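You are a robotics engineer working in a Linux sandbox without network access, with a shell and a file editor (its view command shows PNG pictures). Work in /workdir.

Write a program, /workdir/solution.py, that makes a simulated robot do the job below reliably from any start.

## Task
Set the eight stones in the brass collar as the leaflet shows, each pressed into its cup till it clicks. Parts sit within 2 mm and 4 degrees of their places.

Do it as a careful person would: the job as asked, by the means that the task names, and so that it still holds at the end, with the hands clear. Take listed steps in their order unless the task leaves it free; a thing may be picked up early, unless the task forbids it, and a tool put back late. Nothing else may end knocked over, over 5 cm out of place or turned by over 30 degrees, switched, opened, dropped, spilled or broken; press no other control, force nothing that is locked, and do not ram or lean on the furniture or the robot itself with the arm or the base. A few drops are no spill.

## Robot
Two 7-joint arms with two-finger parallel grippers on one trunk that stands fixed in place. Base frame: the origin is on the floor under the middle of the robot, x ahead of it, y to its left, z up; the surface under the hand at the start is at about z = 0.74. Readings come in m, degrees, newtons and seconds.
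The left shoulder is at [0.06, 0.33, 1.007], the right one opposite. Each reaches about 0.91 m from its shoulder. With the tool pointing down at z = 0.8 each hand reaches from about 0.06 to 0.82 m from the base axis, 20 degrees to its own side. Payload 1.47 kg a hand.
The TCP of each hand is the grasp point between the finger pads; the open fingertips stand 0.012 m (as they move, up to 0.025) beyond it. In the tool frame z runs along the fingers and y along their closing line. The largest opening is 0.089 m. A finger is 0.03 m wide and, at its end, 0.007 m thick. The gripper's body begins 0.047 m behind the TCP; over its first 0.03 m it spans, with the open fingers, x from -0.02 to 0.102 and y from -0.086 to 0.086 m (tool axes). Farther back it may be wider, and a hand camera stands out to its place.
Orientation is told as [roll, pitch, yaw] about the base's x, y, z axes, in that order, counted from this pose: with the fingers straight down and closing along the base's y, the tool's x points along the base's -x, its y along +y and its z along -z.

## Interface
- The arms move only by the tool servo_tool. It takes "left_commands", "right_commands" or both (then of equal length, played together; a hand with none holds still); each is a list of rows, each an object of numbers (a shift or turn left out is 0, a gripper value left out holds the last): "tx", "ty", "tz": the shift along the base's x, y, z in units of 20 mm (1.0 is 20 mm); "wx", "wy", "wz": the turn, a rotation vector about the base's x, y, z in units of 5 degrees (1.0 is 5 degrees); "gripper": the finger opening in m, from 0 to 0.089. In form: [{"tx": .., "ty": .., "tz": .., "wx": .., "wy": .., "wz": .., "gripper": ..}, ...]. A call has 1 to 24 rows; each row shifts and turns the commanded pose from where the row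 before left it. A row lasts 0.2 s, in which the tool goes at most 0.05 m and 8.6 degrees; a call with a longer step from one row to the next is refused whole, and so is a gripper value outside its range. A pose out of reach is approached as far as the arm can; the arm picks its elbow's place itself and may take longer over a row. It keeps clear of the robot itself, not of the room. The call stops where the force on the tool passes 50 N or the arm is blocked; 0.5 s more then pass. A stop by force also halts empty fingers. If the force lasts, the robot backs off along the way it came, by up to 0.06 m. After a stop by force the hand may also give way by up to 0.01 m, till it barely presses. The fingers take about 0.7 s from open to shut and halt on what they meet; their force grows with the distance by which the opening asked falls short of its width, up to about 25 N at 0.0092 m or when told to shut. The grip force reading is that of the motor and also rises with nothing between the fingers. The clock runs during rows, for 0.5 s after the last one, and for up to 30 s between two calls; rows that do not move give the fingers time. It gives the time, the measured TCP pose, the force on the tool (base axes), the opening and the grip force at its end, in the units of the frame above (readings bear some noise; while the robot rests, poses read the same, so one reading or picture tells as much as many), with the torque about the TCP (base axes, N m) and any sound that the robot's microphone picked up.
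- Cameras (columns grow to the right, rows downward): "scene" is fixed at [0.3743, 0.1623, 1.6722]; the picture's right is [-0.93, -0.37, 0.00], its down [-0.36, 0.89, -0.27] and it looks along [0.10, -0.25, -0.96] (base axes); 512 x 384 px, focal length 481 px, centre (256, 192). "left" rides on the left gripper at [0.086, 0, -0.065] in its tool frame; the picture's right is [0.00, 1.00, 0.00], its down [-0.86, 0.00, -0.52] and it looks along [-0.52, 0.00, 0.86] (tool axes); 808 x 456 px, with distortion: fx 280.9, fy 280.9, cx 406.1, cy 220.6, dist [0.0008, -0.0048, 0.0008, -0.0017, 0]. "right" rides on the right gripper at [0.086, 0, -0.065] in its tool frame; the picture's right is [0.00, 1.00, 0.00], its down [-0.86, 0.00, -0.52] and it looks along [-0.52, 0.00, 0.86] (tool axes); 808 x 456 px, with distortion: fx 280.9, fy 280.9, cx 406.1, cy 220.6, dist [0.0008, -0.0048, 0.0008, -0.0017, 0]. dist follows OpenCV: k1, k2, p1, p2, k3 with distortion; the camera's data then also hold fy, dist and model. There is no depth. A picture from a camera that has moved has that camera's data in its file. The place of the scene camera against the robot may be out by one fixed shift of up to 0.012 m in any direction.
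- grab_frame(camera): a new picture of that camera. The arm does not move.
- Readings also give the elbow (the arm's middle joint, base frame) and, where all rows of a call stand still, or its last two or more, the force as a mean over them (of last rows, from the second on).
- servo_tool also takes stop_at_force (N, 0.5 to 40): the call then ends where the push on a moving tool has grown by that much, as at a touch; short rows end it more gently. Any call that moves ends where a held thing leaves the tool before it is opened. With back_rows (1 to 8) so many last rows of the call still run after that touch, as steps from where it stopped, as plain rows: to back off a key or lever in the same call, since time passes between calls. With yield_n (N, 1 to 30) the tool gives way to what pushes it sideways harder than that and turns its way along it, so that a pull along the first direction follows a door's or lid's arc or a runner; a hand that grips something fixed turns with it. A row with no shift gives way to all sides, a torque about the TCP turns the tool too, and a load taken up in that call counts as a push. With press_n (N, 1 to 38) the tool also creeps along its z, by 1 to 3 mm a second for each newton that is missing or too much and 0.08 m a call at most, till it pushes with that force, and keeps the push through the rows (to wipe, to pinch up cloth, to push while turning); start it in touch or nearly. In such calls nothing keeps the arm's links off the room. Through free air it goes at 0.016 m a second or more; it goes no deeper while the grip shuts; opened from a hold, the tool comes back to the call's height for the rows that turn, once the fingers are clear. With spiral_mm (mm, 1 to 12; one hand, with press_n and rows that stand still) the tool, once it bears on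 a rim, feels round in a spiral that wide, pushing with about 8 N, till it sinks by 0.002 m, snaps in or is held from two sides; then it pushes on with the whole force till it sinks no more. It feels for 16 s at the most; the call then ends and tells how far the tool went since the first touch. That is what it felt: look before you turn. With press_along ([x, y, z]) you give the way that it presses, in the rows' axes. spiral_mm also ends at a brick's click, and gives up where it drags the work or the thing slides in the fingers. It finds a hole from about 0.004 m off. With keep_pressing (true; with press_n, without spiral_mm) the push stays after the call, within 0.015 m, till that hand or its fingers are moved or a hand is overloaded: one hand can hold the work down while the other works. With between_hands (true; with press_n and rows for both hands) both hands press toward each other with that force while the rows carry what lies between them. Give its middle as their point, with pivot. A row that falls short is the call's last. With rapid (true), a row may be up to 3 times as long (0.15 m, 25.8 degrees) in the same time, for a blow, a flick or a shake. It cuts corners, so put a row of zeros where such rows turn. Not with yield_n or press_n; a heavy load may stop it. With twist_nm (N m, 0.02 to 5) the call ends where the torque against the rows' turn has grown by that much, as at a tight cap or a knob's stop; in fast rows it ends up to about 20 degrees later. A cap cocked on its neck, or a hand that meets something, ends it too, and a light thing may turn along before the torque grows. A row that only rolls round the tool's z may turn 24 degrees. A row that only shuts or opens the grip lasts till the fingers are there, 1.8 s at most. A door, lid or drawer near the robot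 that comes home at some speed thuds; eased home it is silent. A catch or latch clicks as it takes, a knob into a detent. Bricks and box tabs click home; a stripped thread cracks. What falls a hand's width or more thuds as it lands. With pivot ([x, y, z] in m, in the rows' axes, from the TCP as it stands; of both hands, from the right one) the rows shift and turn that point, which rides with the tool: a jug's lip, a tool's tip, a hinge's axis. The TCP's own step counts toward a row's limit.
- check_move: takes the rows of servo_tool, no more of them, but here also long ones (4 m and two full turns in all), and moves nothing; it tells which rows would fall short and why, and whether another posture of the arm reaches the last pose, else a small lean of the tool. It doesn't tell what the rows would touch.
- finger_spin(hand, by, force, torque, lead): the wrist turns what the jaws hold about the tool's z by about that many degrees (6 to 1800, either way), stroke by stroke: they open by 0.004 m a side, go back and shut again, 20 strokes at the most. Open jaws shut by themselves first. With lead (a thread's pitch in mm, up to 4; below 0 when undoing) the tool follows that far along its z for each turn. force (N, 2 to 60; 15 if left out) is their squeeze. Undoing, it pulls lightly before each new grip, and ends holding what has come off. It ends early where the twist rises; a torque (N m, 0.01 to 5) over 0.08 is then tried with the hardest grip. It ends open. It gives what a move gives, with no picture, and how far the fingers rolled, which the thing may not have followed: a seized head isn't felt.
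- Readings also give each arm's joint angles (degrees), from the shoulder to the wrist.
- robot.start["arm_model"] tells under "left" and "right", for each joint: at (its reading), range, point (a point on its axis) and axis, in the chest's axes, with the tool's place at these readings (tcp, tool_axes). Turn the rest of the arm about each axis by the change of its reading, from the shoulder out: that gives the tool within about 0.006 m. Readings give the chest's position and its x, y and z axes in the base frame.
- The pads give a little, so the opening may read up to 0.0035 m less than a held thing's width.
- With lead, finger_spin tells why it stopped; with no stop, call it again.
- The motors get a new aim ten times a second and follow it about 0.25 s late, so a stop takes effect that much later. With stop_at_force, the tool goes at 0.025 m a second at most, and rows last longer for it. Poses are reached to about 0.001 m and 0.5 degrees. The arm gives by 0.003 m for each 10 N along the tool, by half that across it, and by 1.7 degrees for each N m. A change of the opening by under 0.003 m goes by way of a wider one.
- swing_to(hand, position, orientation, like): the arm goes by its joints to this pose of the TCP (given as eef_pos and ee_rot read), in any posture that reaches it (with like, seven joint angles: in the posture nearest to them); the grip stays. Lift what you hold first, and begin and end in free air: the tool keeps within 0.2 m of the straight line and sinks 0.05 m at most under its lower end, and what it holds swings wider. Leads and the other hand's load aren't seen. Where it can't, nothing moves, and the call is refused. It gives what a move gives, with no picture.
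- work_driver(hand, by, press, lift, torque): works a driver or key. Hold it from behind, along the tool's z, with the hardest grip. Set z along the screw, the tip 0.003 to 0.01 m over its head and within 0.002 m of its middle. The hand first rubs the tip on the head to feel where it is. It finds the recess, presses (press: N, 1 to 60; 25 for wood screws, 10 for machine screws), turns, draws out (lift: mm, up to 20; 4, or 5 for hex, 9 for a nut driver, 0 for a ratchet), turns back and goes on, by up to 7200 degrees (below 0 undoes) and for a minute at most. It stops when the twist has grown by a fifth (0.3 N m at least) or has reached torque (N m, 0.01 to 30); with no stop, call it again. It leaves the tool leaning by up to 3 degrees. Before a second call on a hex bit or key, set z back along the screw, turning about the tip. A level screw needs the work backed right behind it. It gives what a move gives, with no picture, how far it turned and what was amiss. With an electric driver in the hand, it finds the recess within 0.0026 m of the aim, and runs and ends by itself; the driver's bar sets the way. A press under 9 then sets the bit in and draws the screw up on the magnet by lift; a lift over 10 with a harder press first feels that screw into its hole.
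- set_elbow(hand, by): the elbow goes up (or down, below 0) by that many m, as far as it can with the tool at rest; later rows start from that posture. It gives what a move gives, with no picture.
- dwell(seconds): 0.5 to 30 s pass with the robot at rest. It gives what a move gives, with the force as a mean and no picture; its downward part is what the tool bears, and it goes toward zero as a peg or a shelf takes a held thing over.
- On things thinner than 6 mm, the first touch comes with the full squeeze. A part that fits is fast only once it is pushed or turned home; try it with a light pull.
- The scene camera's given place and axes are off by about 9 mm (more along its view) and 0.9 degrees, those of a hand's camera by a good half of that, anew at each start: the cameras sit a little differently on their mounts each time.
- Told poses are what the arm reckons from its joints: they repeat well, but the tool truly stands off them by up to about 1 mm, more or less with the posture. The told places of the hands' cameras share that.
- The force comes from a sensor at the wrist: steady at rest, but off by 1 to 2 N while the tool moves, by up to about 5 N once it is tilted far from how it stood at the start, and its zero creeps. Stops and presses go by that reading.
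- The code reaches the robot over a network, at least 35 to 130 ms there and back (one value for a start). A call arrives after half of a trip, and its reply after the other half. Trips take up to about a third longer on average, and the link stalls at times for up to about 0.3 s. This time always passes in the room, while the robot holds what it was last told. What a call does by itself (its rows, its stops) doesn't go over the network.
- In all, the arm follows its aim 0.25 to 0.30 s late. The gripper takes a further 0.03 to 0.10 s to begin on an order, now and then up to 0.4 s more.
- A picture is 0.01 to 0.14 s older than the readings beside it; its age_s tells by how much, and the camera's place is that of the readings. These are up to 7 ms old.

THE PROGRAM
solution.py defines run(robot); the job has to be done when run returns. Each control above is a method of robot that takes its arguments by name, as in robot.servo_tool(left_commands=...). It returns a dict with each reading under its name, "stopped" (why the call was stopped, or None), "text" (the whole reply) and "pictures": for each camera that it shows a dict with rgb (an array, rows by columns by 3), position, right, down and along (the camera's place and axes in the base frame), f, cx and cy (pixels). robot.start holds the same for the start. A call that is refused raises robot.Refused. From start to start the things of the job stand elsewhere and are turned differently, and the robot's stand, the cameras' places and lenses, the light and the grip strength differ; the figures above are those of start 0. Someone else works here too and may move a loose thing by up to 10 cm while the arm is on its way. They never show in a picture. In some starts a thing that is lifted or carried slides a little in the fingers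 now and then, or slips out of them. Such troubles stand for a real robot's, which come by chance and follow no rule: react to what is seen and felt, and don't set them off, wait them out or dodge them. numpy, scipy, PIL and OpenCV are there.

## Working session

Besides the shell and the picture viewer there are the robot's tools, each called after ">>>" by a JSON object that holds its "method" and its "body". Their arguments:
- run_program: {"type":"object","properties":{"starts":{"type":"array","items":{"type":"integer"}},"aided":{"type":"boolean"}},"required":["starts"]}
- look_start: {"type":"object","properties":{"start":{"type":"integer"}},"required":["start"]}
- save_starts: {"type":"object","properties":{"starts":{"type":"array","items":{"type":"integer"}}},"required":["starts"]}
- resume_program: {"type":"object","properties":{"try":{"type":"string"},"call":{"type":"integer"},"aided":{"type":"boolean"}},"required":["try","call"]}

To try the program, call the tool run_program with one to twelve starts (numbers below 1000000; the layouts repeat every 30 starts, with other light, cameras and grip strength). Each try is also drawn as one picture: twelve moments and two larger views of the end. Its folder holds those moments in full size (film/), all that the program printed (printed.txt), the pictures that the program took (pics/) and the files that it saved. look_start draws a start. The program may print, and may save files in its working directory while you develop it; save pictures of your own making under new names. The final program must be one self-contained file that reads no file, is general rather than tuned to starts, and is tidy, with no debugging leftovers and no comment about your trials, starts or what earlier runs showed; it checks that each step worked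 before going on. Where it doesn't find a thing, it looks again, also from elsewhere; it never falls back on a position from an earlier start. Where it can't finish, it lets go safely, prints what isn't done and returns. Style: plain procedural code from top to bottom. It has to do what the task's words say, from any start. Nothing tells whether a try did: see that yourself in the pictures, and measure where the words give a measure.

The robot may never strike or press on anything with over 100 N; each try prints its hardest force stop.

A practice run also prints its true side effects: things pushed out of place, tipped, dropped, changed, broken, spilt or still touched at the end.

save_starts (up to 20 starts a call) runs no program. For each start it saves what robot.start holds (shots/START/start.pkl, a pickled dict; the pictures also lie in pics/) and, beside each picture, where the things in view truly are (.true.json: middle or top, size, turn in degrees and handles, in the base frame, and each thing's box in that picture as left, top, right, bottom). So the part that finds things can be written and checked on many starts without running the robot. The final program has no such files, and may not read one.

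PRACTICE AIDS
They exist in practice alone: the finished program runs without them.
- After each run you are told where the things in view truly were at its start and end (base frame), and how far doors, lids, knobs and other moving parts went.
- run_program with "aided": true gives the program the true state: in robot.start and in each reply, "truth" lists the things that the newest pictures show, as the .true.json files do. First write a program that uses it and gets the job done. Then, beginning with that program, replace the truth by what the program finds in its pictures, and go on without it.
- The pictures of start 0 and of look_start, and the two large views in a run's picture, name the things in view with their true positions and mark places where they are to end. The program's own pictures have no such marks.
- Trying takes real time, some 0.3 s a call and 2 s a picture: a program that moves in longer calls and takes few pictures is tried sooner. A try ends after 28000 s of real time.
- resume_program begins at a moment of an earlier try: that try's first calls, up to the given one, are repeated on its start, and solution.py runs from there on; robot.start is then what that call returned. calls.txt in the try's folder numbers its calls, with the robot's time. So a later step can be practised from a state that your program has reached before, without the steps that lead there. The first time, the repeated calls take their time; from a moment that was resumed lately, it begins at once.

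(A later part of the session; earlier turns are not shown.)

View /workdir/dev/m_a0.png

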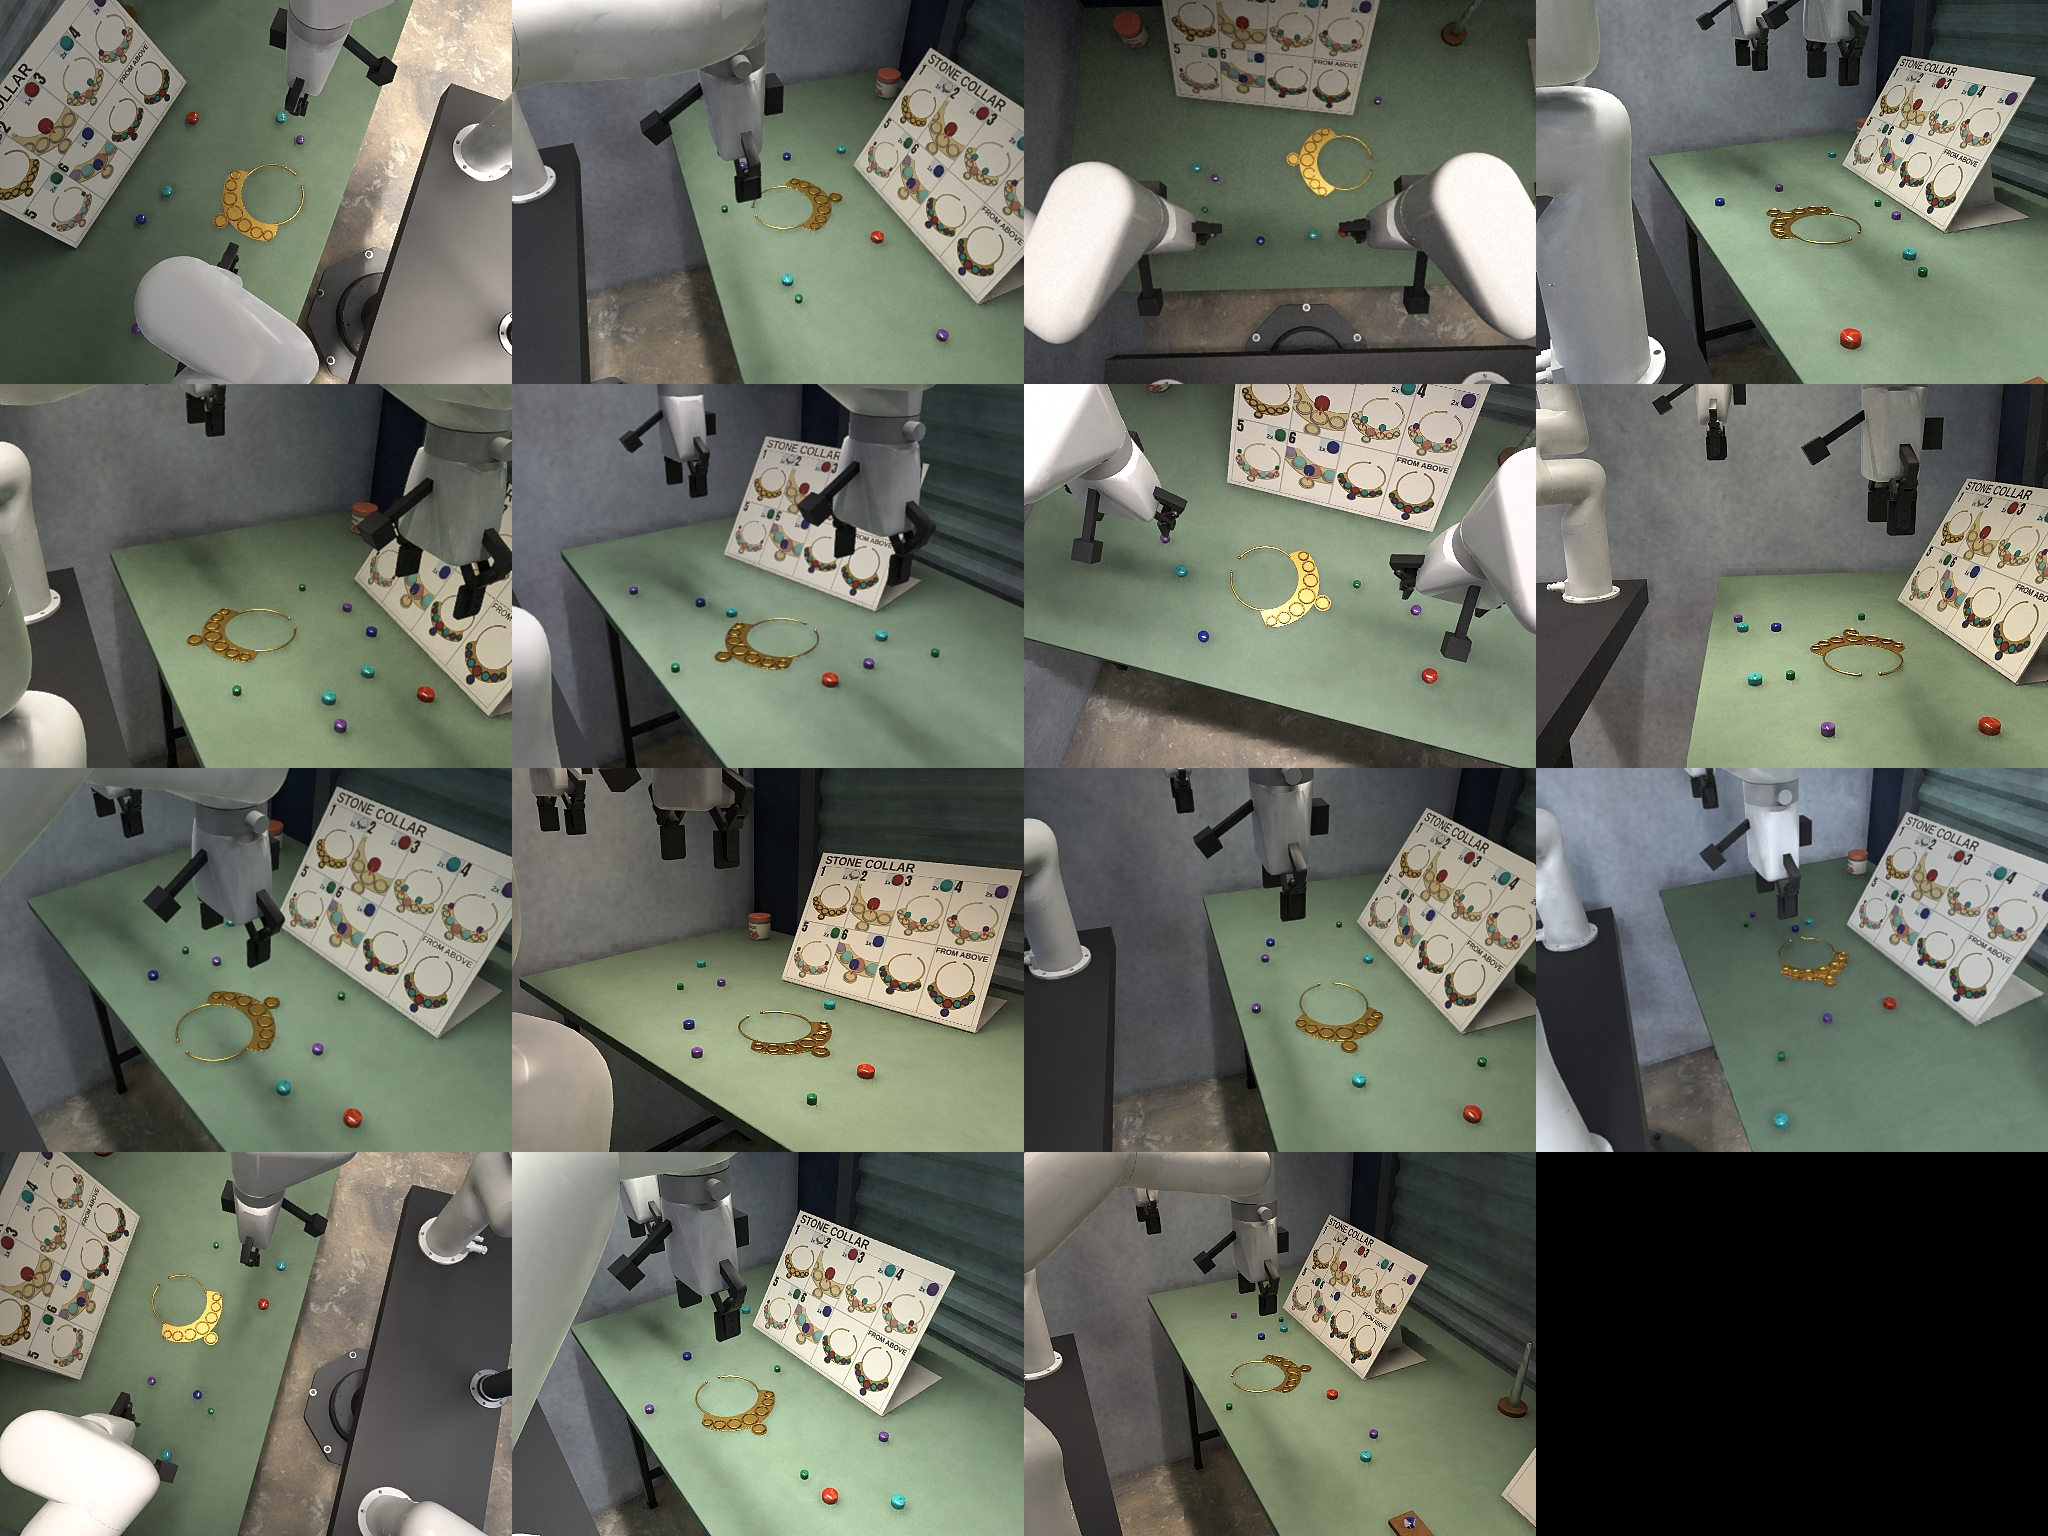

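View /workdir/dev/m_b1.png

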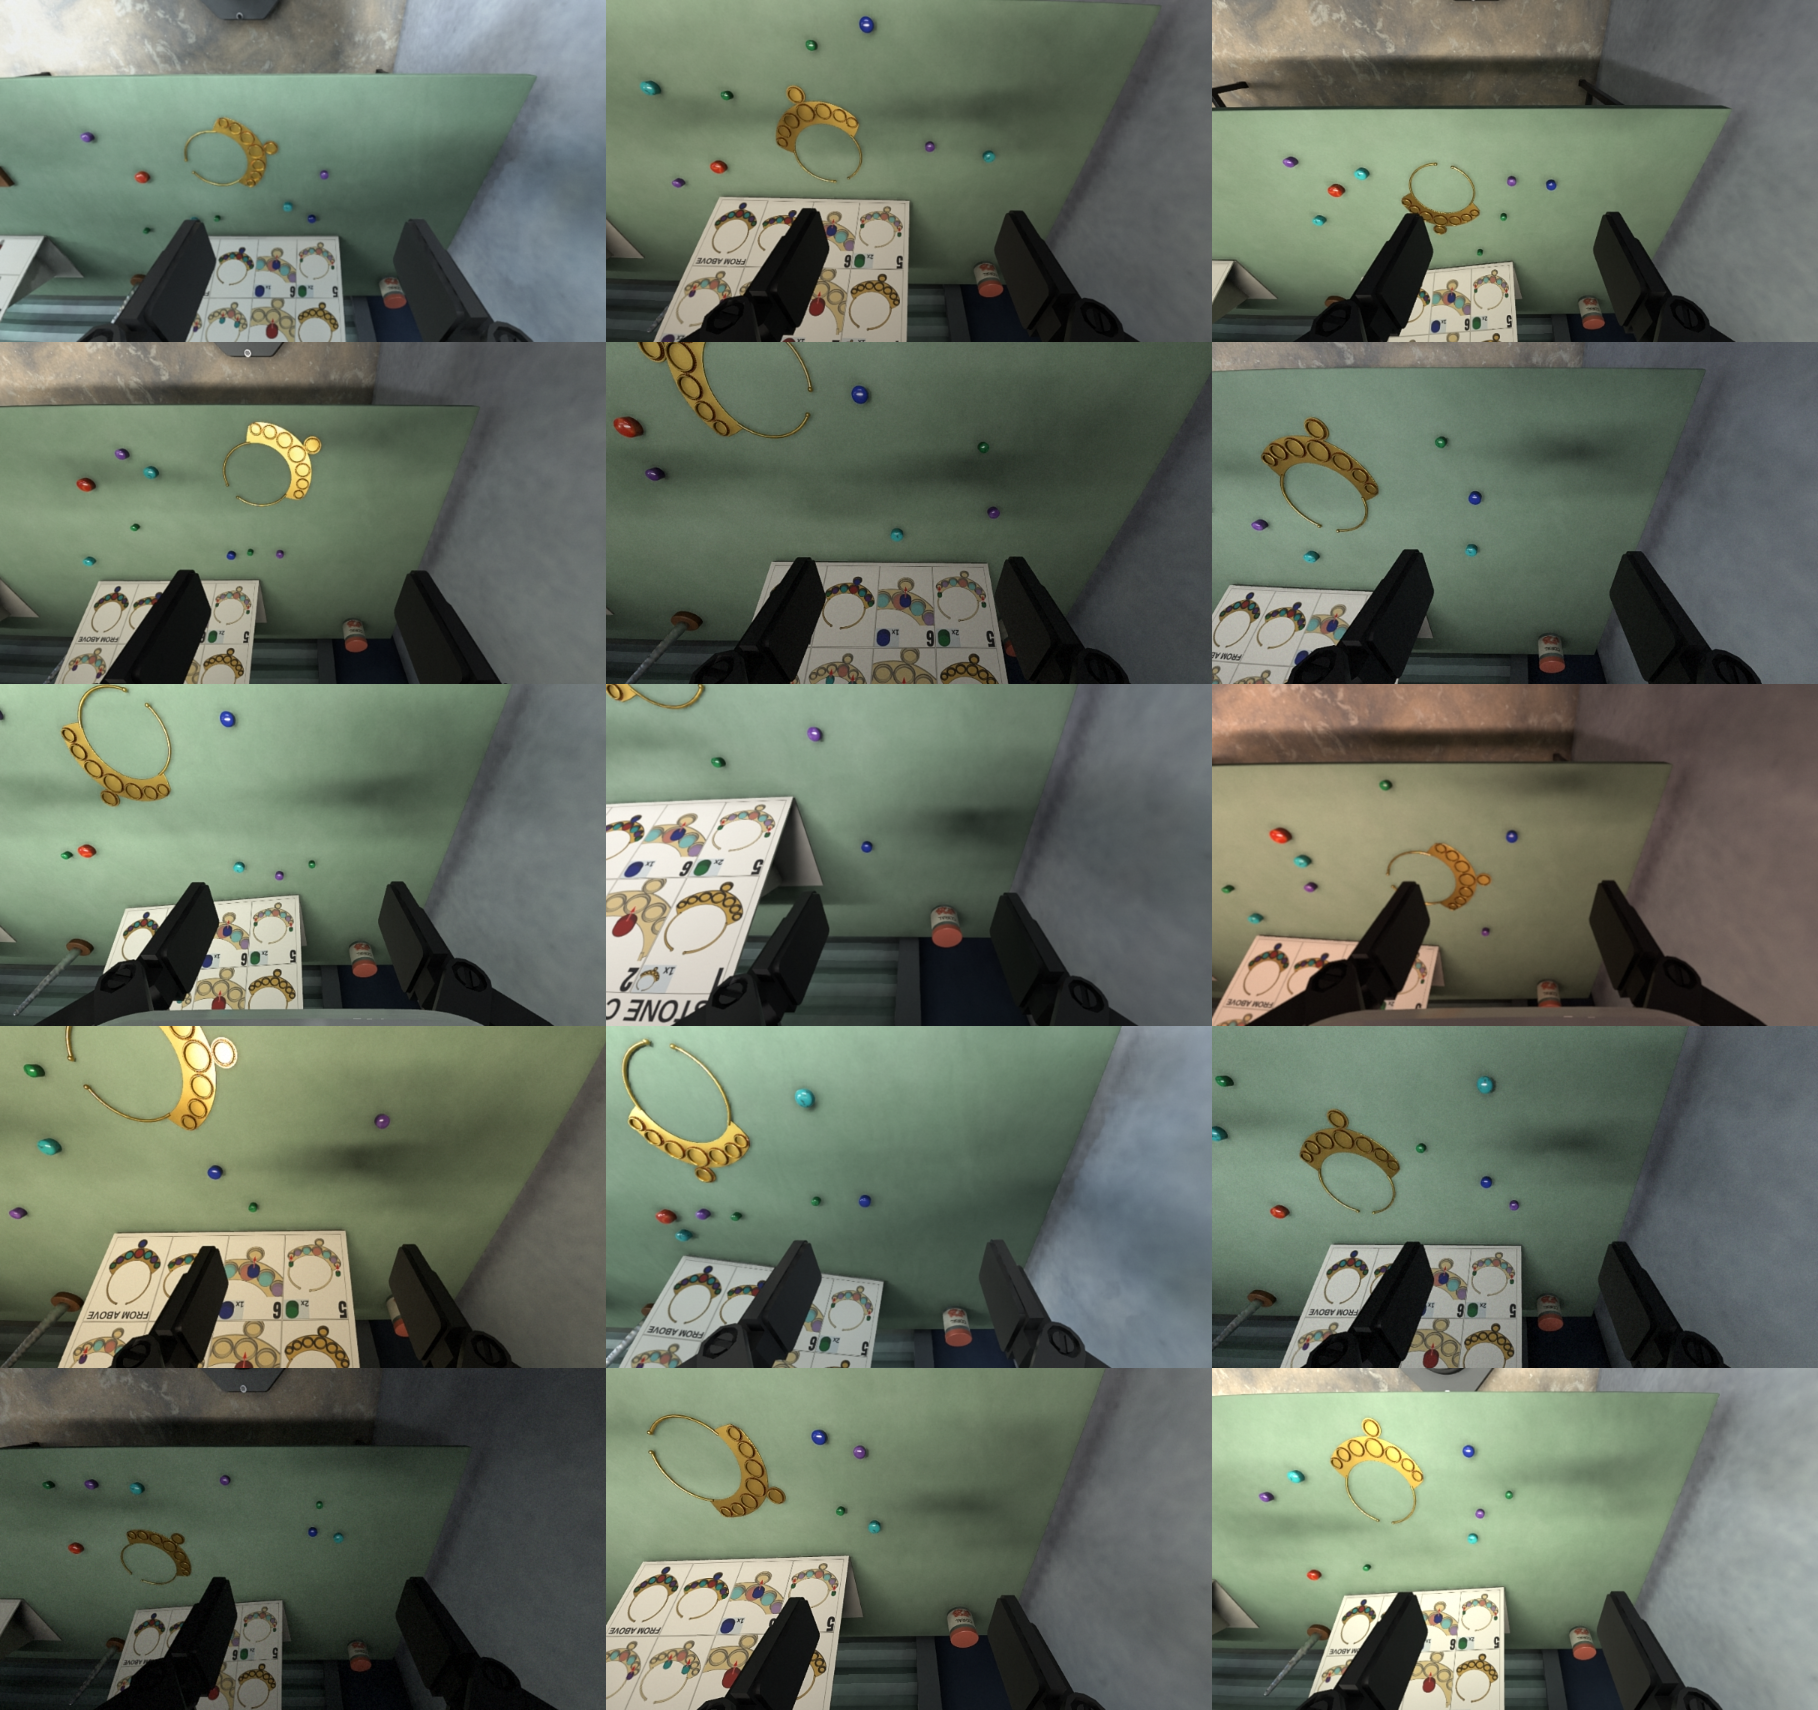

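```bash
cd /workdir; cat > dev/base.py <<'E'
import numpy as np, cv2, pickle, os, time
from scipy.spatial.transform import Rotation as Rot
R0=np.diag([-1.,1.,-1.])
S={}
def rot(yaw,tilt=0,roll=0):
    return Rot.from_euler('ZYX',[yaw,-tilt,roll],degrees=True).as_matrix()@R0
def pose(h):
    r=S['r']
    return np.array(r[h+'_eef_pos']),Rot.from_euler('xyz',r[h+'_ee_rot'],degrees=True).as_matrix()@R0
def call(h,rows,**kw):
    r=S['robot'].servo_tool(**{h+'_commands':rows},**kw); S['r']=r
    return r
def brief(h,tag=''):
    r=S['r']; print(tag,'t',r['t'],r[h+'_eef_pos'],r[h+'_ee_rot'],'F',r[h+'_ft_force'],'T',r[h+'_torque'],'w',r[h+'_width'],r[h+'_finger_force'],'stop',r['stopped'],{k:v for k,v in r.items() if not k.startswith(('left_','right_','chest')) and k not in('t','text','pictures','stopped','truth','arm_model')})
def move(h,p,R=None,g=None,step=0.04,astep=8,**kw):
    p0,Ra=pose(h)
    if R is None:R=Ra
    d=np.array(p)-p0; w=Rot.from_matrix(R@Ra.T).as_rotvec(degrees=True)
    n=max(1,int(np.ceil(max(np.linalg.norm(d)/step,np.linalg.norm(w)/astep))))
    row=dict(zip(('tx','ty','tz','wx','wy','wz'),map(float,np.r_[d/0.02/n,w/5/n])))
    if g is not None: row['gripper']=g
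    while n>0:
        r=call(h,[row]*min(n,24),**kw); n-=24
        if r['stopped']:break
    return r
LOG=[]
def snap(h,tag=''):
    r=S['robot'].grab_frame(camera=h)
    LOG.append(dict(tag=tag,cam=h,pic=r['pictures'][h],r={k:v for k,v in S['r'].items() if k!='pictures'},truth=r.get('truth')))
    return r
def dump():
    pickle.dump(LOG,open('log.pkl','wb'))
E
cat dev/base.py > solution.py; cat >> solution.py <<'E'
def run(robot):
    S['robot']=robot;S['r']=robot.start
    print(os.getcwd(),os.path.exists('/workdir/dev'))
    print(robot.start['truth'])
    r=move('left',[0.35,0.35,1.0],rot(0))
    print(r['text']); print(r.keys(), r['pictures'].keys())
    h='right'
    move(h,[0.66,-0.10,0.98],rot(0,25)); brief(h)
    r=snap(h,'leaf'); print(r['text'],r.keys())
    move(h,[0.66,0.03,0.98],rot(0,25)); brief(h); snap(h,'leaf')
    c=np.array([0.49,-0.02,0])
    for yaw,z,tilt in [(0,0.86,0),(0,0.80,0),(0,0.78,0),(50,0.80,0),(100,0.80,0),(-50,0.80,0),(-100,0.80,0)]:
        R=rot(yaw,tilt)
        move(h,c+[0,0,z]-R[:,0]*0.03,R);brief(h);print(S['r'][h+'_joint angles']);snap(h,'collar')
    for z in (0.80,0.78):
        move(h,[0.53,-0.04,z+0.04],rot(0,-31));brief(h);snap(h,'top')
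    move(h,[0.479,-0.248,0.82],rot(0));brief(h);snap(h,'stone')
    move(h,[0.479,-0.248,0.79],rot(0),g=0.05);brief(h);snap(h,'stone')
    move(h,[0.479,-0.248,0.77],rot(0));brief(h);snap(h,'stone')
    move(h,[0.479,-0.248,0.80],rot(0))
    for g in (0.088,0.06,0.04,0.03,0.02,0.012,0.0):
        move(h,[0.45,-0.35,0.785],rot(0),g=g)
        call(h,[{}]*4)
        move(h,[0.45,-0.35,0.745],rot(0),step=0.002,stop_at_force=3);brief(h,f'touch {g}')
        if g==0: print(S['r']['text'])
        move(h,[0.45,-0.35,0.785],rot(0))
        snap(h,'fingers')
    move(h,[0.45,-0.35,0.9],rot(0))
    dump()
E
```

```text
(no output)
```

>>> {"method": "run_program", "body": {"starts": [0], "aided": true}}

```text
start 0: the program ran to its end; ended at 77 s after 66 calls; force stops 0; side effects: none; picture: runs/004_start0/film.png
truly, at the start (base frame, m): brass collar middle [0.459, -0.058, 0.743], turned 140.0 degrees; red carnelian stone middle [0.656, -0.179, 0.748], turned -137.0 degrees; teal turquoise stone middle [0.639, -0.01, 0.747], turned -60.0 degrees; teal turquoise stone middle [0.479, -0.248, 0.747], turned 101.0 degrees; purple amethyst stone middle [0.424, -0.216, 0.747], turned -45.0 degrees; purple amethyst stone middle [0.58, 0.259, 0.747], turned -20.0 degrees; green malachite stone middle [0.595, 0.163, 0.746], turned -41.0 degrees; green malachite stone middle [0.352, 0.154, 0.746], turned -17.0 degrees; blue lapis stone middle [0.664, 0.063, 0.747], turned -114.0 degrees
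truly, at the end (base frame, m): brass collar middle [0.459, -0.058, 0.743], turned 140.0 degrees; red carnelian stone middle [0.656, -0.179, 0.748], turned -137.0 degrees; teal turquoise stone middle [0.639, -0.01, 0.747], turned -60.0 degrees; teal turquoise stone middle [0.479, -0.248, 0.747], turned 101.0 degrees; purple amethyst stone middle [0.424, -0.216, 0.747], turned -45.0 degrees; purple amethyst stone middle [0.58, 0.259, 0.747], turned -20.0 degrees; green malachite stone middle [0.595, 0.163, 0.746], turned -41.0 degrees; green malachite stone middle [0.352, 0.154, 0.746], turned -17.0 degrees; blue lapis stone middle [0.664, 0.063, 0.747], turned -114.0 degrees; chipped bead middle [0.5, -0.52, 0.758], turned -90.0 degrees; bead board middle [0.5, -0.57, 0.75], turned -90.0 degrees
n the row's line, as far along as the tool got"}
touch 0.02 t 61.9 [0.4499, -0.3498, 0.7662] [-0.1, 0.1, 0.3] F [-0.2, -0.2, 0.2] T [0.02, -0.01, 0.01] w 0.02 0.0 stop stopped in row 12 (right hand): the force on the tool changed by as much as was asked; the commanded pose now lies on the row's line, as far along as the tool got {"right joints allow a turn about the tool's z of": [300.0, -40.0], 'stopped in row 12 (right hand)': "the force on the tool changed by as much as was asked; the commanded pose now lies on the row's line, as far along as the tool got"}
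touch 0.012 t 68.5 [0.4504, -0.3498, 0.766] [-0.2, 0.0, 0.2] F [-0.2, -0.3, 0.1] T [0.01, 0.0, 0.0] w 0.012 0.0 stop stopped in row 12 (right hand): the force on the tool changed by as much as was asked; the commanded pose now lies on the row's line, as far along as the tool got {"right joints allow a turn about the tool's z of": [300.0, -40.0], 'stopped in row 12 (right hand)': "the force on the tool changed by as much as was asked; the commanded pose now lies on the row's line, as far along as the tool got"}
touch 0.0 t 75.4 [0.4499, -0.3498, 0.7653] [-0.1, -0.1, 0.3] F [-0.3, -0.2, 0.0] T [0.01, -0.01, 0.0] w 0.0 20.2 stop stopped in row 13 (right hand): the force on the tool changed by as much as was asked; the commanded pose now lies on the row's line, as far along as the tool got {"right joints allow a turn about the tool's z of": [300.0, -40.0], 'stopped in row 13 (right hand)': "the force on the tool changed by as much as was asked; the commanded pose now lies on the row's line, as far along as the tool got"}
t: 75.4
left_eef_pos: [0.3493, 0.35, 1.0001]
left_ee_rot: [0.1, 0.1, 0.0]
left_ft_force: [-0.1, -0.3, 0.0]
left_torque: [0.04, -0.02, 0.0]
left_width: 0.0887
left_finger_force: 0.0
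left_joint angles: [27.7, -41.6, -24.7, 143.5, -16.6, 76.1, -167.1]
left_elbow: [-0.0701, 0.423, 1.2581]
right_eef_pos: [0.4499, -0.3498, 0.7653]
right_ee_rot: [-0.1, -0.1, 0.3]
right_ft_force: [-0.3, -0.2, 0.0]
right_torque: [0.01, -0.01, 0.0]
right_width: 0.0
right_finger_force: 20.2
right_joint angles: [-88.0, 96.2, 92.5, 138.3, -92.4, 96.3, -130.2]
right_elbow: [0.1229, -0.619, 0.9781]
right joints allow a turn about the tool's z of: [300.0, -40.0]
chest position: [0.0, 0.0, 1.0071]
chest axes: [[1.0, 0.0, 0.0], [0.0, 1.0, 0.0], [0.0, 0.0, 1.0]]
stopped in row 13 (right hand): the force on the tool changed by as much as was asked; the commanded pose now lies on the row's line, as far along as the tool got
```

```bash
cd /workdir; ls runs/004_start0 runs/004_start0/pics | head -80; cut -c1-260 runs/004_start0/printed.txt | head -90; head -20 runs/004_start0/calls.txt | cut -c1-200
```

```text
runs/004_start0:
calls.txt
film
film.png
log.pkl
pics
printed.txt
solution.py

runs/004_start0/pics:
000_left.json
000_left.png
000_right.json
000_right.png
000_scene.json
000_scene.png
003_right.json
003_right.png
006_right.json
006_right.png
008_right.json
008_right.png
010_right.json
010_right.png
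012_right.json
012_right.png
015_right.json
015_right.png
017_right.json
017_right.png
020_right.json
020_right.png
022_right.json
022_right.png
025_right.json
025_right.png
027_right.json
027_right.png
029_right.json
029_right.png
031_right.json
031_right.png
034_right.json
034_right.png
041_right.json
041_right.png
048_right.json
048_right.png
054_right.json
054_right.png
060_right.json
060_right.png
066_right.json
066_right.png
072_right.json
072_right.png
078_right.json
078_right.png
/workdir/runs/004_start0 True
[{'name': 'brass collar', 'centre': [0.459, -0.058, 0.743], 'size': [0.164, 0.198, 0.007], 'yaw': 140.0, 'tilt': 0, 'foot_top_z': [0.739, 0.746]}, {'name': 'red carnelian stone', 'centre': [0.656, -0.179, 0.748], 'size': [0.026, 0.026, 0.015], 'yaw': -137.0, '
t: 1.6
left_eef_pos: [0.3489, 0.3503, 1.0001]
left_ee_rot: [-0.1, 0.1, 0.0]
left_ft_force: [-0.3, -0.1, 0.1]
left_torque: [0.03, -0.03, 0.0]
left_width: 0.0887
left_finger_force: 0.1
left_joint angles: [27.7, -41.8, -24.8, 143.6, -16.6, 76.2, -167.2]
left_elbow: [-0.071, 0.4238, 1.257]
right_eef_pos: [0.4271, -0.1789, 1.0656]
right_ee_rot: [0.1, -0.2, -0.1]
right_ft_force: [0.2, -0.2, -0.3]
right_torque: [0.03, 0.04, 0.0]
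right_width: 0.0887
right_finger_force: 0.1
right_joint angles: [83.2, -27.1, -48.5, 116.6, -20.1, 82.4, -139.2]
right_elbow: [0.0871, -0.4359, 1.284]
left joints allow a turn about the tool's z of: [70.0, -360.0]
chest position: [-0.0001, 0.0001, 1.0071]
chest axes: [[1.0, 0.0001, 0.0001], [-0.0001, 1.0, -0.0001], [-0.0001, 0.0001, 1.0]]
dict_keys(['stopped', 'text', 't', 'left_eef_pos', 'left_ee_rot', 'left_ft_force', 'left_torque', 'left_width', 'left_finger_force', 'left_joint angles', 'left_elbow', 'right_eef_pos', 'right_ee_rot', 'right_ft_force', 'right_torque', 'right_width', 'right_fin
 t 3.6 [0.661, -0.1002, 0.9815] [-0.1, -24.8, 0.0] F [0.4, 0.0, -0.1] T [0.03, 0.02, 0.02] w 0.0887 0.1 stop None {"right joints allow a turn about the tool's z of": [360.0, -20.0]}
taken dict_keys(['stopped', 'text', 'taken', 'truth', 'pictures'])
 t 5.1 [0.6593, 0.03, 0.9789] [0.0, -25.1, -0.1] F [0.5, -0.8, 0.5] T [0.11, 0.04, 0.05] w 0.0887 0.1 stop None {"right joints allow a turn about the tool's z of": [350.0, -30.0]}
 t 6.9 [0.5193, -0.0198, 0.8604] [0.1, -0.3, 0.1] F [0.3, -0.4, -0.5] T [0.07, 0.04, 0.0] w 0.0887 0.0 stop None {"right joints allow a turn about the tool's z of": [360.0, -20.0]}
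[72.2, 29.6, -43.9, 104.9, 24.6, 55.1, -162.4]
 t 8.0 [0.5206, -0.0204, 0.7989] [-0.1, 0.2, 0.1] F [0.2, -0.7, -0.3] T [0.09, 0.02, -0.01] w 0.0887 0.0 stop None {"right joints allow a turn about the tool's z of": [360.0, -60.0]}
[69.1, 36.0, -39.9, 106.1, 30.0, 49.2, -165.8]
 t 8.8 [0.5203, -0.0201, 0.7805] [0.0, 0.2, 0.1] F [0.4, -0.5, -0.5] T [0.08, 0.05, 0.01] w 0.0887 0.0 stop None {"right joints allow a turn about the tool's z of": [360.0, -60.0]}
[67.9, 37.7, -38.1, 106.3, 31.2, 47.0, -166.5]
 t 11.1 [0.5086, 0.0035, 0.8001] [0.1, -0.4, 49.9] F [0.2, -0.5, -0.2] T [0.08, 0.03, -0.01] w 0.0887 0.1 stop None {"right joints allow a turn about the tool's z of": [360.0, -20.0]}
[3.9, 35.0, 36.9, 105.9, -27.3, 47.8, -175.4]
 t 12.9 [0.4966, 0.0062, 0.7997] [0.2, -0.1, 75.6] F [-0.3, -0.2, -0.3] T [0.03, -0.05, 0.0] w 0.0887 0.1 stop None {'right hand out of reach, approached as far as the arm can': 'row 5 (row 5: joint 7 at its end (1 is at the shoulder); short by 0.004 m and 7.0
[-22.4, 86.9, 93.3, 102.5, -86.1, 92.4, -175.3]
 t 16.8 [0.5088, -0.0436, 0.8] [-0.1, 0.3, -50.0] F [0.1, -0.3, 0.3] T [0.06, 0.02, 0.0] w 0.0887 0.1 stop None {"right joints allow a turn about the tool's z of": [230.0, -120.0]}
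[-30.6, 84.1, 91.8, 107.1, -83.6, 89.9, -53.5]
 t 18.8 [0.4856, -0.0495, 0.7999] [-0.2, -0.1, -100.1] F [-0.1, -0.3, -0.3] T [0.05, -0.01, 0.0] w 0.0887 0.1 stop None {"right joints allow a turn about the tool's z of": [180.0, -170.0]}
[-33.3, 82.3, 91.2, 112.4, -82.2, 88.3, -0.9]
 t 22.1 [0.5294, -0.0402, 0.8406] [0.2, 30.9, 0.3] F [0.1, -0.9, -0.2] T [0.08, 0.01, -0.08] w 0.0887 0.0 stop None {"right joints allow a turn about the tool's z of": [310.0, -50.0]}
 t 22.9 [0.5303, -0.0393, 0.8201] [0.0, 30.9, 0.2] F [-0.3, -0.5, -0.5] T [0.05, -0.01, -0.05] w 0.0887 0.0 stop None {"right joints allow a turn about the tool's z of": [310.0, -50.0]}
 t 24.8 [0.4778, -0.2478, 0.8199] [0.1, -0.2, -0.3] F [-0.6, -0.3, 0.0] T [0.04, -0.08, -0.01] w 0.0887 0.0 stop None {"right joints allow a turn about the tool's z of": [290.0, -50.0]}
 t 26.2 [0.4797, -0.2481, 0.7898] [-0.2, 0.2, 0.2] F [0.0, -0.3, -0.4] T [0.05, 0.0, 0.01] w 0.05 0.0 stop None {"right joints allow a turn about the tool's z of": [290.0, -50.0]}
 t 27.1 [0.4785, -0.2484, 0.7698] [0.5, -0.1, -0.3] F [-0.1, -0.1, -0.2] T [0.04, -0.01, 0.01] w 0.05 0.0 stop None {"right joints allow a turn about the tool's z of": [290.0, -50.0]}
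touch 0.088 t 36.2 [0.4492, -0.3506, 0.7537] [-0.1, 0.1, -0.3] F [0.1, -0.6, 0.4] T [0.07, 0.04, 0.0] w 0.088 0.0 stop stopped in row 17 (right hand): the force on the tool changed by as much as was asked; the commanded pose now lies on the row's line, as far 
touch 0.06 t 43.3 [0.4496, -0.3507, 0.7619] [0.0, 0.1, -0.3] F [0.2, -0.6, 0.4] T [0.04, 0.03, -0.01] w 0.06 0.1 stop stopped in row 15 (right hand): the force on the tool changed by as much as was asked; the commanded pose now lies on the row's line, as far a
touch 0.04 t 49.4 [0.4502, -0.35, 0.7651] [0.3, 0.3, -0.3] F [-0.3, -0.6, 0.1] T [0.06, -0.01, 0.0] w 0.04 0.0 stop stopped in row 12 (right hand): the force on the tool changed by as much as was asked; the commanded pose now lies on the row's line, as far alo
touch 0.03 t 55.4 [0.4505, -0.3503, 0.7657] [0.1, -0.3, -0.2] F [-0.2, -0.2, -0.2] T [0.04, 0.0, 0.01] w 0.03 0.2 stop stopped in row 12 (right hand): the force on the tool changed by as much as was asked; the commanded pose now lies on the row's line, as far 
touch 0.02 t 61.9 [0.4499, -0.3498, 0.7662] [-0.1, 0.1, 0.3] F [-0.2, -0.2, 0.2] T [0.02, -0.01, 0.01] w 0.02 0.0 stop stopped in row 12 (right hand): the force on the tool changed by as much as was asked; the commanded pose now lies on the row's line, as far 
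touch 0.012 t 68.5 [0.4504, -0.3498, 0.766] [-0.2, 0.0, 0.2] F [-0.2, -0.3, 0.1] T [0.01, 0.0, 0.0] w 0.012 0.0 stop stopped in row 12 (right hand): the force on the tool changed by as much as was asked; the commanded pose now lies on the row's line, as far al
touch 0.0 t 75.4 [0.4499, -0.3498, 0.7653] [-0.1, -0.1, 0.3] F [-0.3, -0.2, 0.0] T [0.01, -0.01, 0.0] w 0.0 20.2 stop stopped in row 13 (right hand): the force on the tool changed by as much as was asked; the commanded pose now lies on the row's line, as far a
t: 75.4
left_eef_pos: [0.3493, 0.35, 1.0001]
left_ee_rot: [0.1, 0.1, 0.0]
left_ft_force: [-0.1, -0.3, 0.0]
left_torque: [0.04, -0.02, 0.0]
left_width: 0.0887
left_finger_force: 0.0
left_joint angles: [27.7, -41.6, -24.7, 143.5, -16.6, 76.1, -167.1]
left_elbow: [-0.0701, 0.423, 1.2581]
right_eef_pos: [0.4499, -0.3498, 0.7653]
right_ee_rot: [-0.1, -0.1, 0.3]
right_ft_force: [-0.3, -0.2, 0.0]
right_torque: [0.01, -0.01, 0.0]
right_width: 0.0
right_finger_force: 20.2
right_joint angles: [-88.0, 96.2, 92.5, 138.3, -92.4, 96.3, -130.2]
right_elbow: [0.1229, -0.619, 0.9781]
right joints allow a turn about the tool's z of: [300.0, -40.0]
chest position: [0.0, 0.0, 1.0071]
chest axes: [[1.0, 0.0, 0.0], [0.0, 1.0, 0.0], [0.0, 0.0, 1.0]]
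stopped in row 13 (right hand): the force on the tool changed by as much as was asked; the commanded pose now lies on the row's line, as far along as the tool got
1 1.6 s servo_tool
2 3.6 s servo_tool
3 3.7 s grab_frame
4 5.1 s servo_tool
5 5.2 s grab_frame
6 6.9 s servo_tool
7 6.9 s grab_frame
8 8.0 s servo_tool
9 8.0 s grab_frame
10 8.8 s servo_tool
11 8.9 s grab_frame
12 11.1 s servo_tool
13 11.1 s grab_frame
14 12.9 s servo_tool
15 12.9 s grab_frame
16 16.8 s servo_tool
17 16.8 s grab_frame
18 18.8 s servo_tool
19 18.9 s grab_frame
20 22.1 s servo_tool
```

View /workdir/runs/004_start0/film.png

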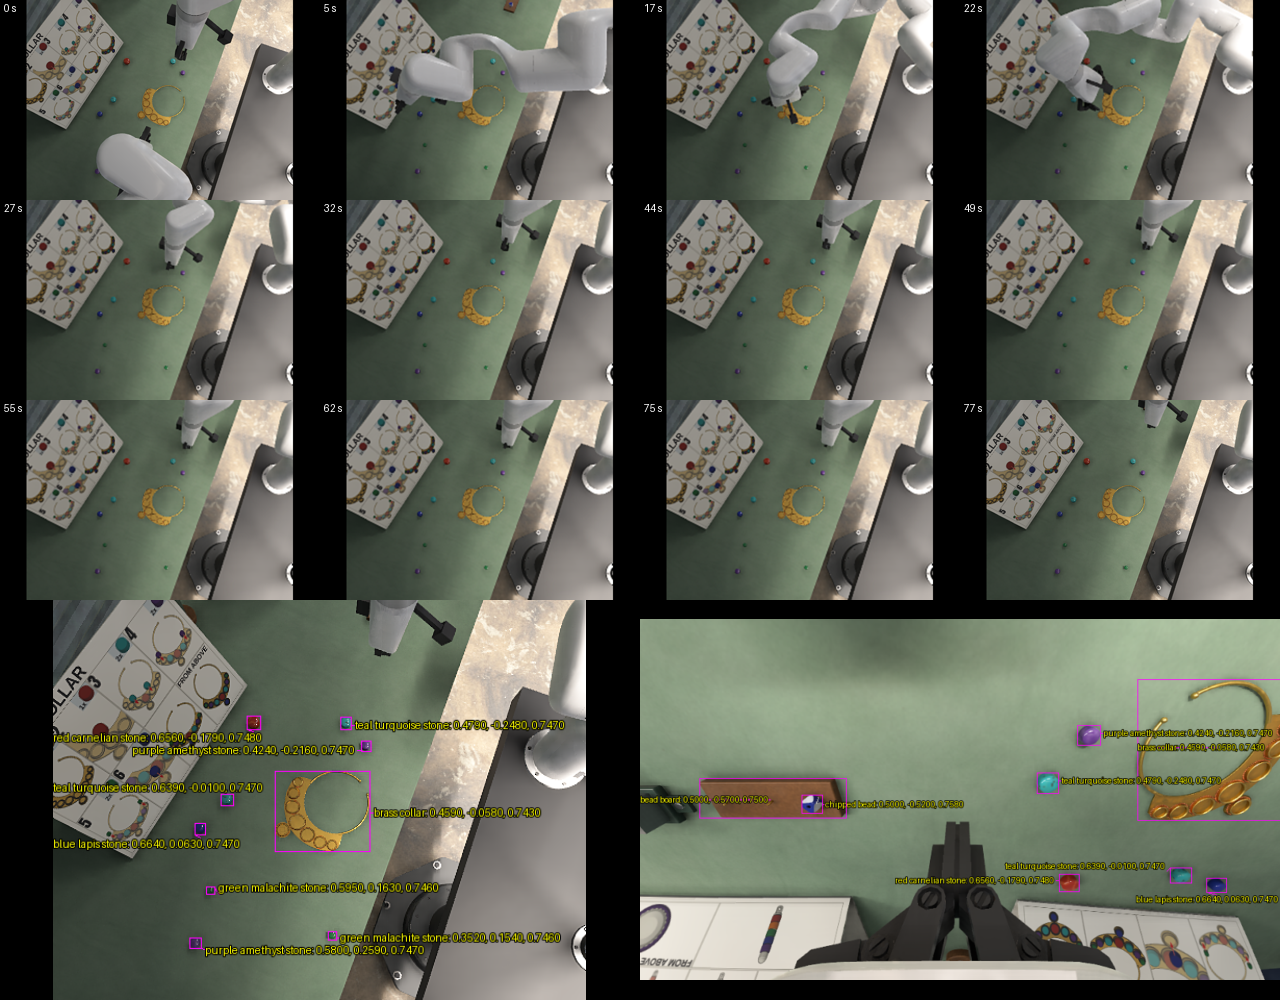

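```bash
cd /workdir; cat > dev/mont.py <<'E'
import sys,cv2,numpy as np
def mont(ims,cols,out):
    h=max(i.shape[0] for i in ims);w=max(i.shape[1] for i in ims)
    ims=[cv2.copyMakeBorder(i,0,h-i.shape[0],0,w-i.shape[1],0) for i in ims]
    while len(ims)%cols: ims.append(ims[0]*0)
    cv2.imwrite(out,np.vstack([np.hstack(ims[i:i+cols]) for i in range(0,len(ims),cols)]))
if __name__=='__main__':
    mont([cv2.imread(f) for f in sys.argv[3:]],int(sys.argv[2]),sys.argv[1])
E
P=runs/004_start0/pics; python3 -c "
import cv2
i=cv2.imread('$P/003_right.png')[::-1,::-1]; j=cv2.imread('$P/006_right.png')[::-1,::-1]
import numpy as np
cv2.imwrite('dev/a.png',np.hstack([i,j]))"; python3 dev/mont.py dev/b.png 2 $P/010_right.png $P/012_right.png $P/022_right.png $P/027_right.png $P/031_right.png $P/034_right.png; grep 'out of reach' runs/004_start0/printed.txt
```

```text
 t 12.9 [0.4966, 0.0062, 0.7997] [0.2, -0.1, 75.6] F [-0.3, -0.2, -0.3] T [0.03, -0.05, 0.0] w 0.0887 0.1 stop None {'right hand out of reach, approached as far as the arm can': 'row 5 (row 5: joint 7 at its end (1 is at the shoulder); short by 0.004 m and 7.0 degrees)', "right joints allow a turn about the tool's z of": [350.0, 0.0]}
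```

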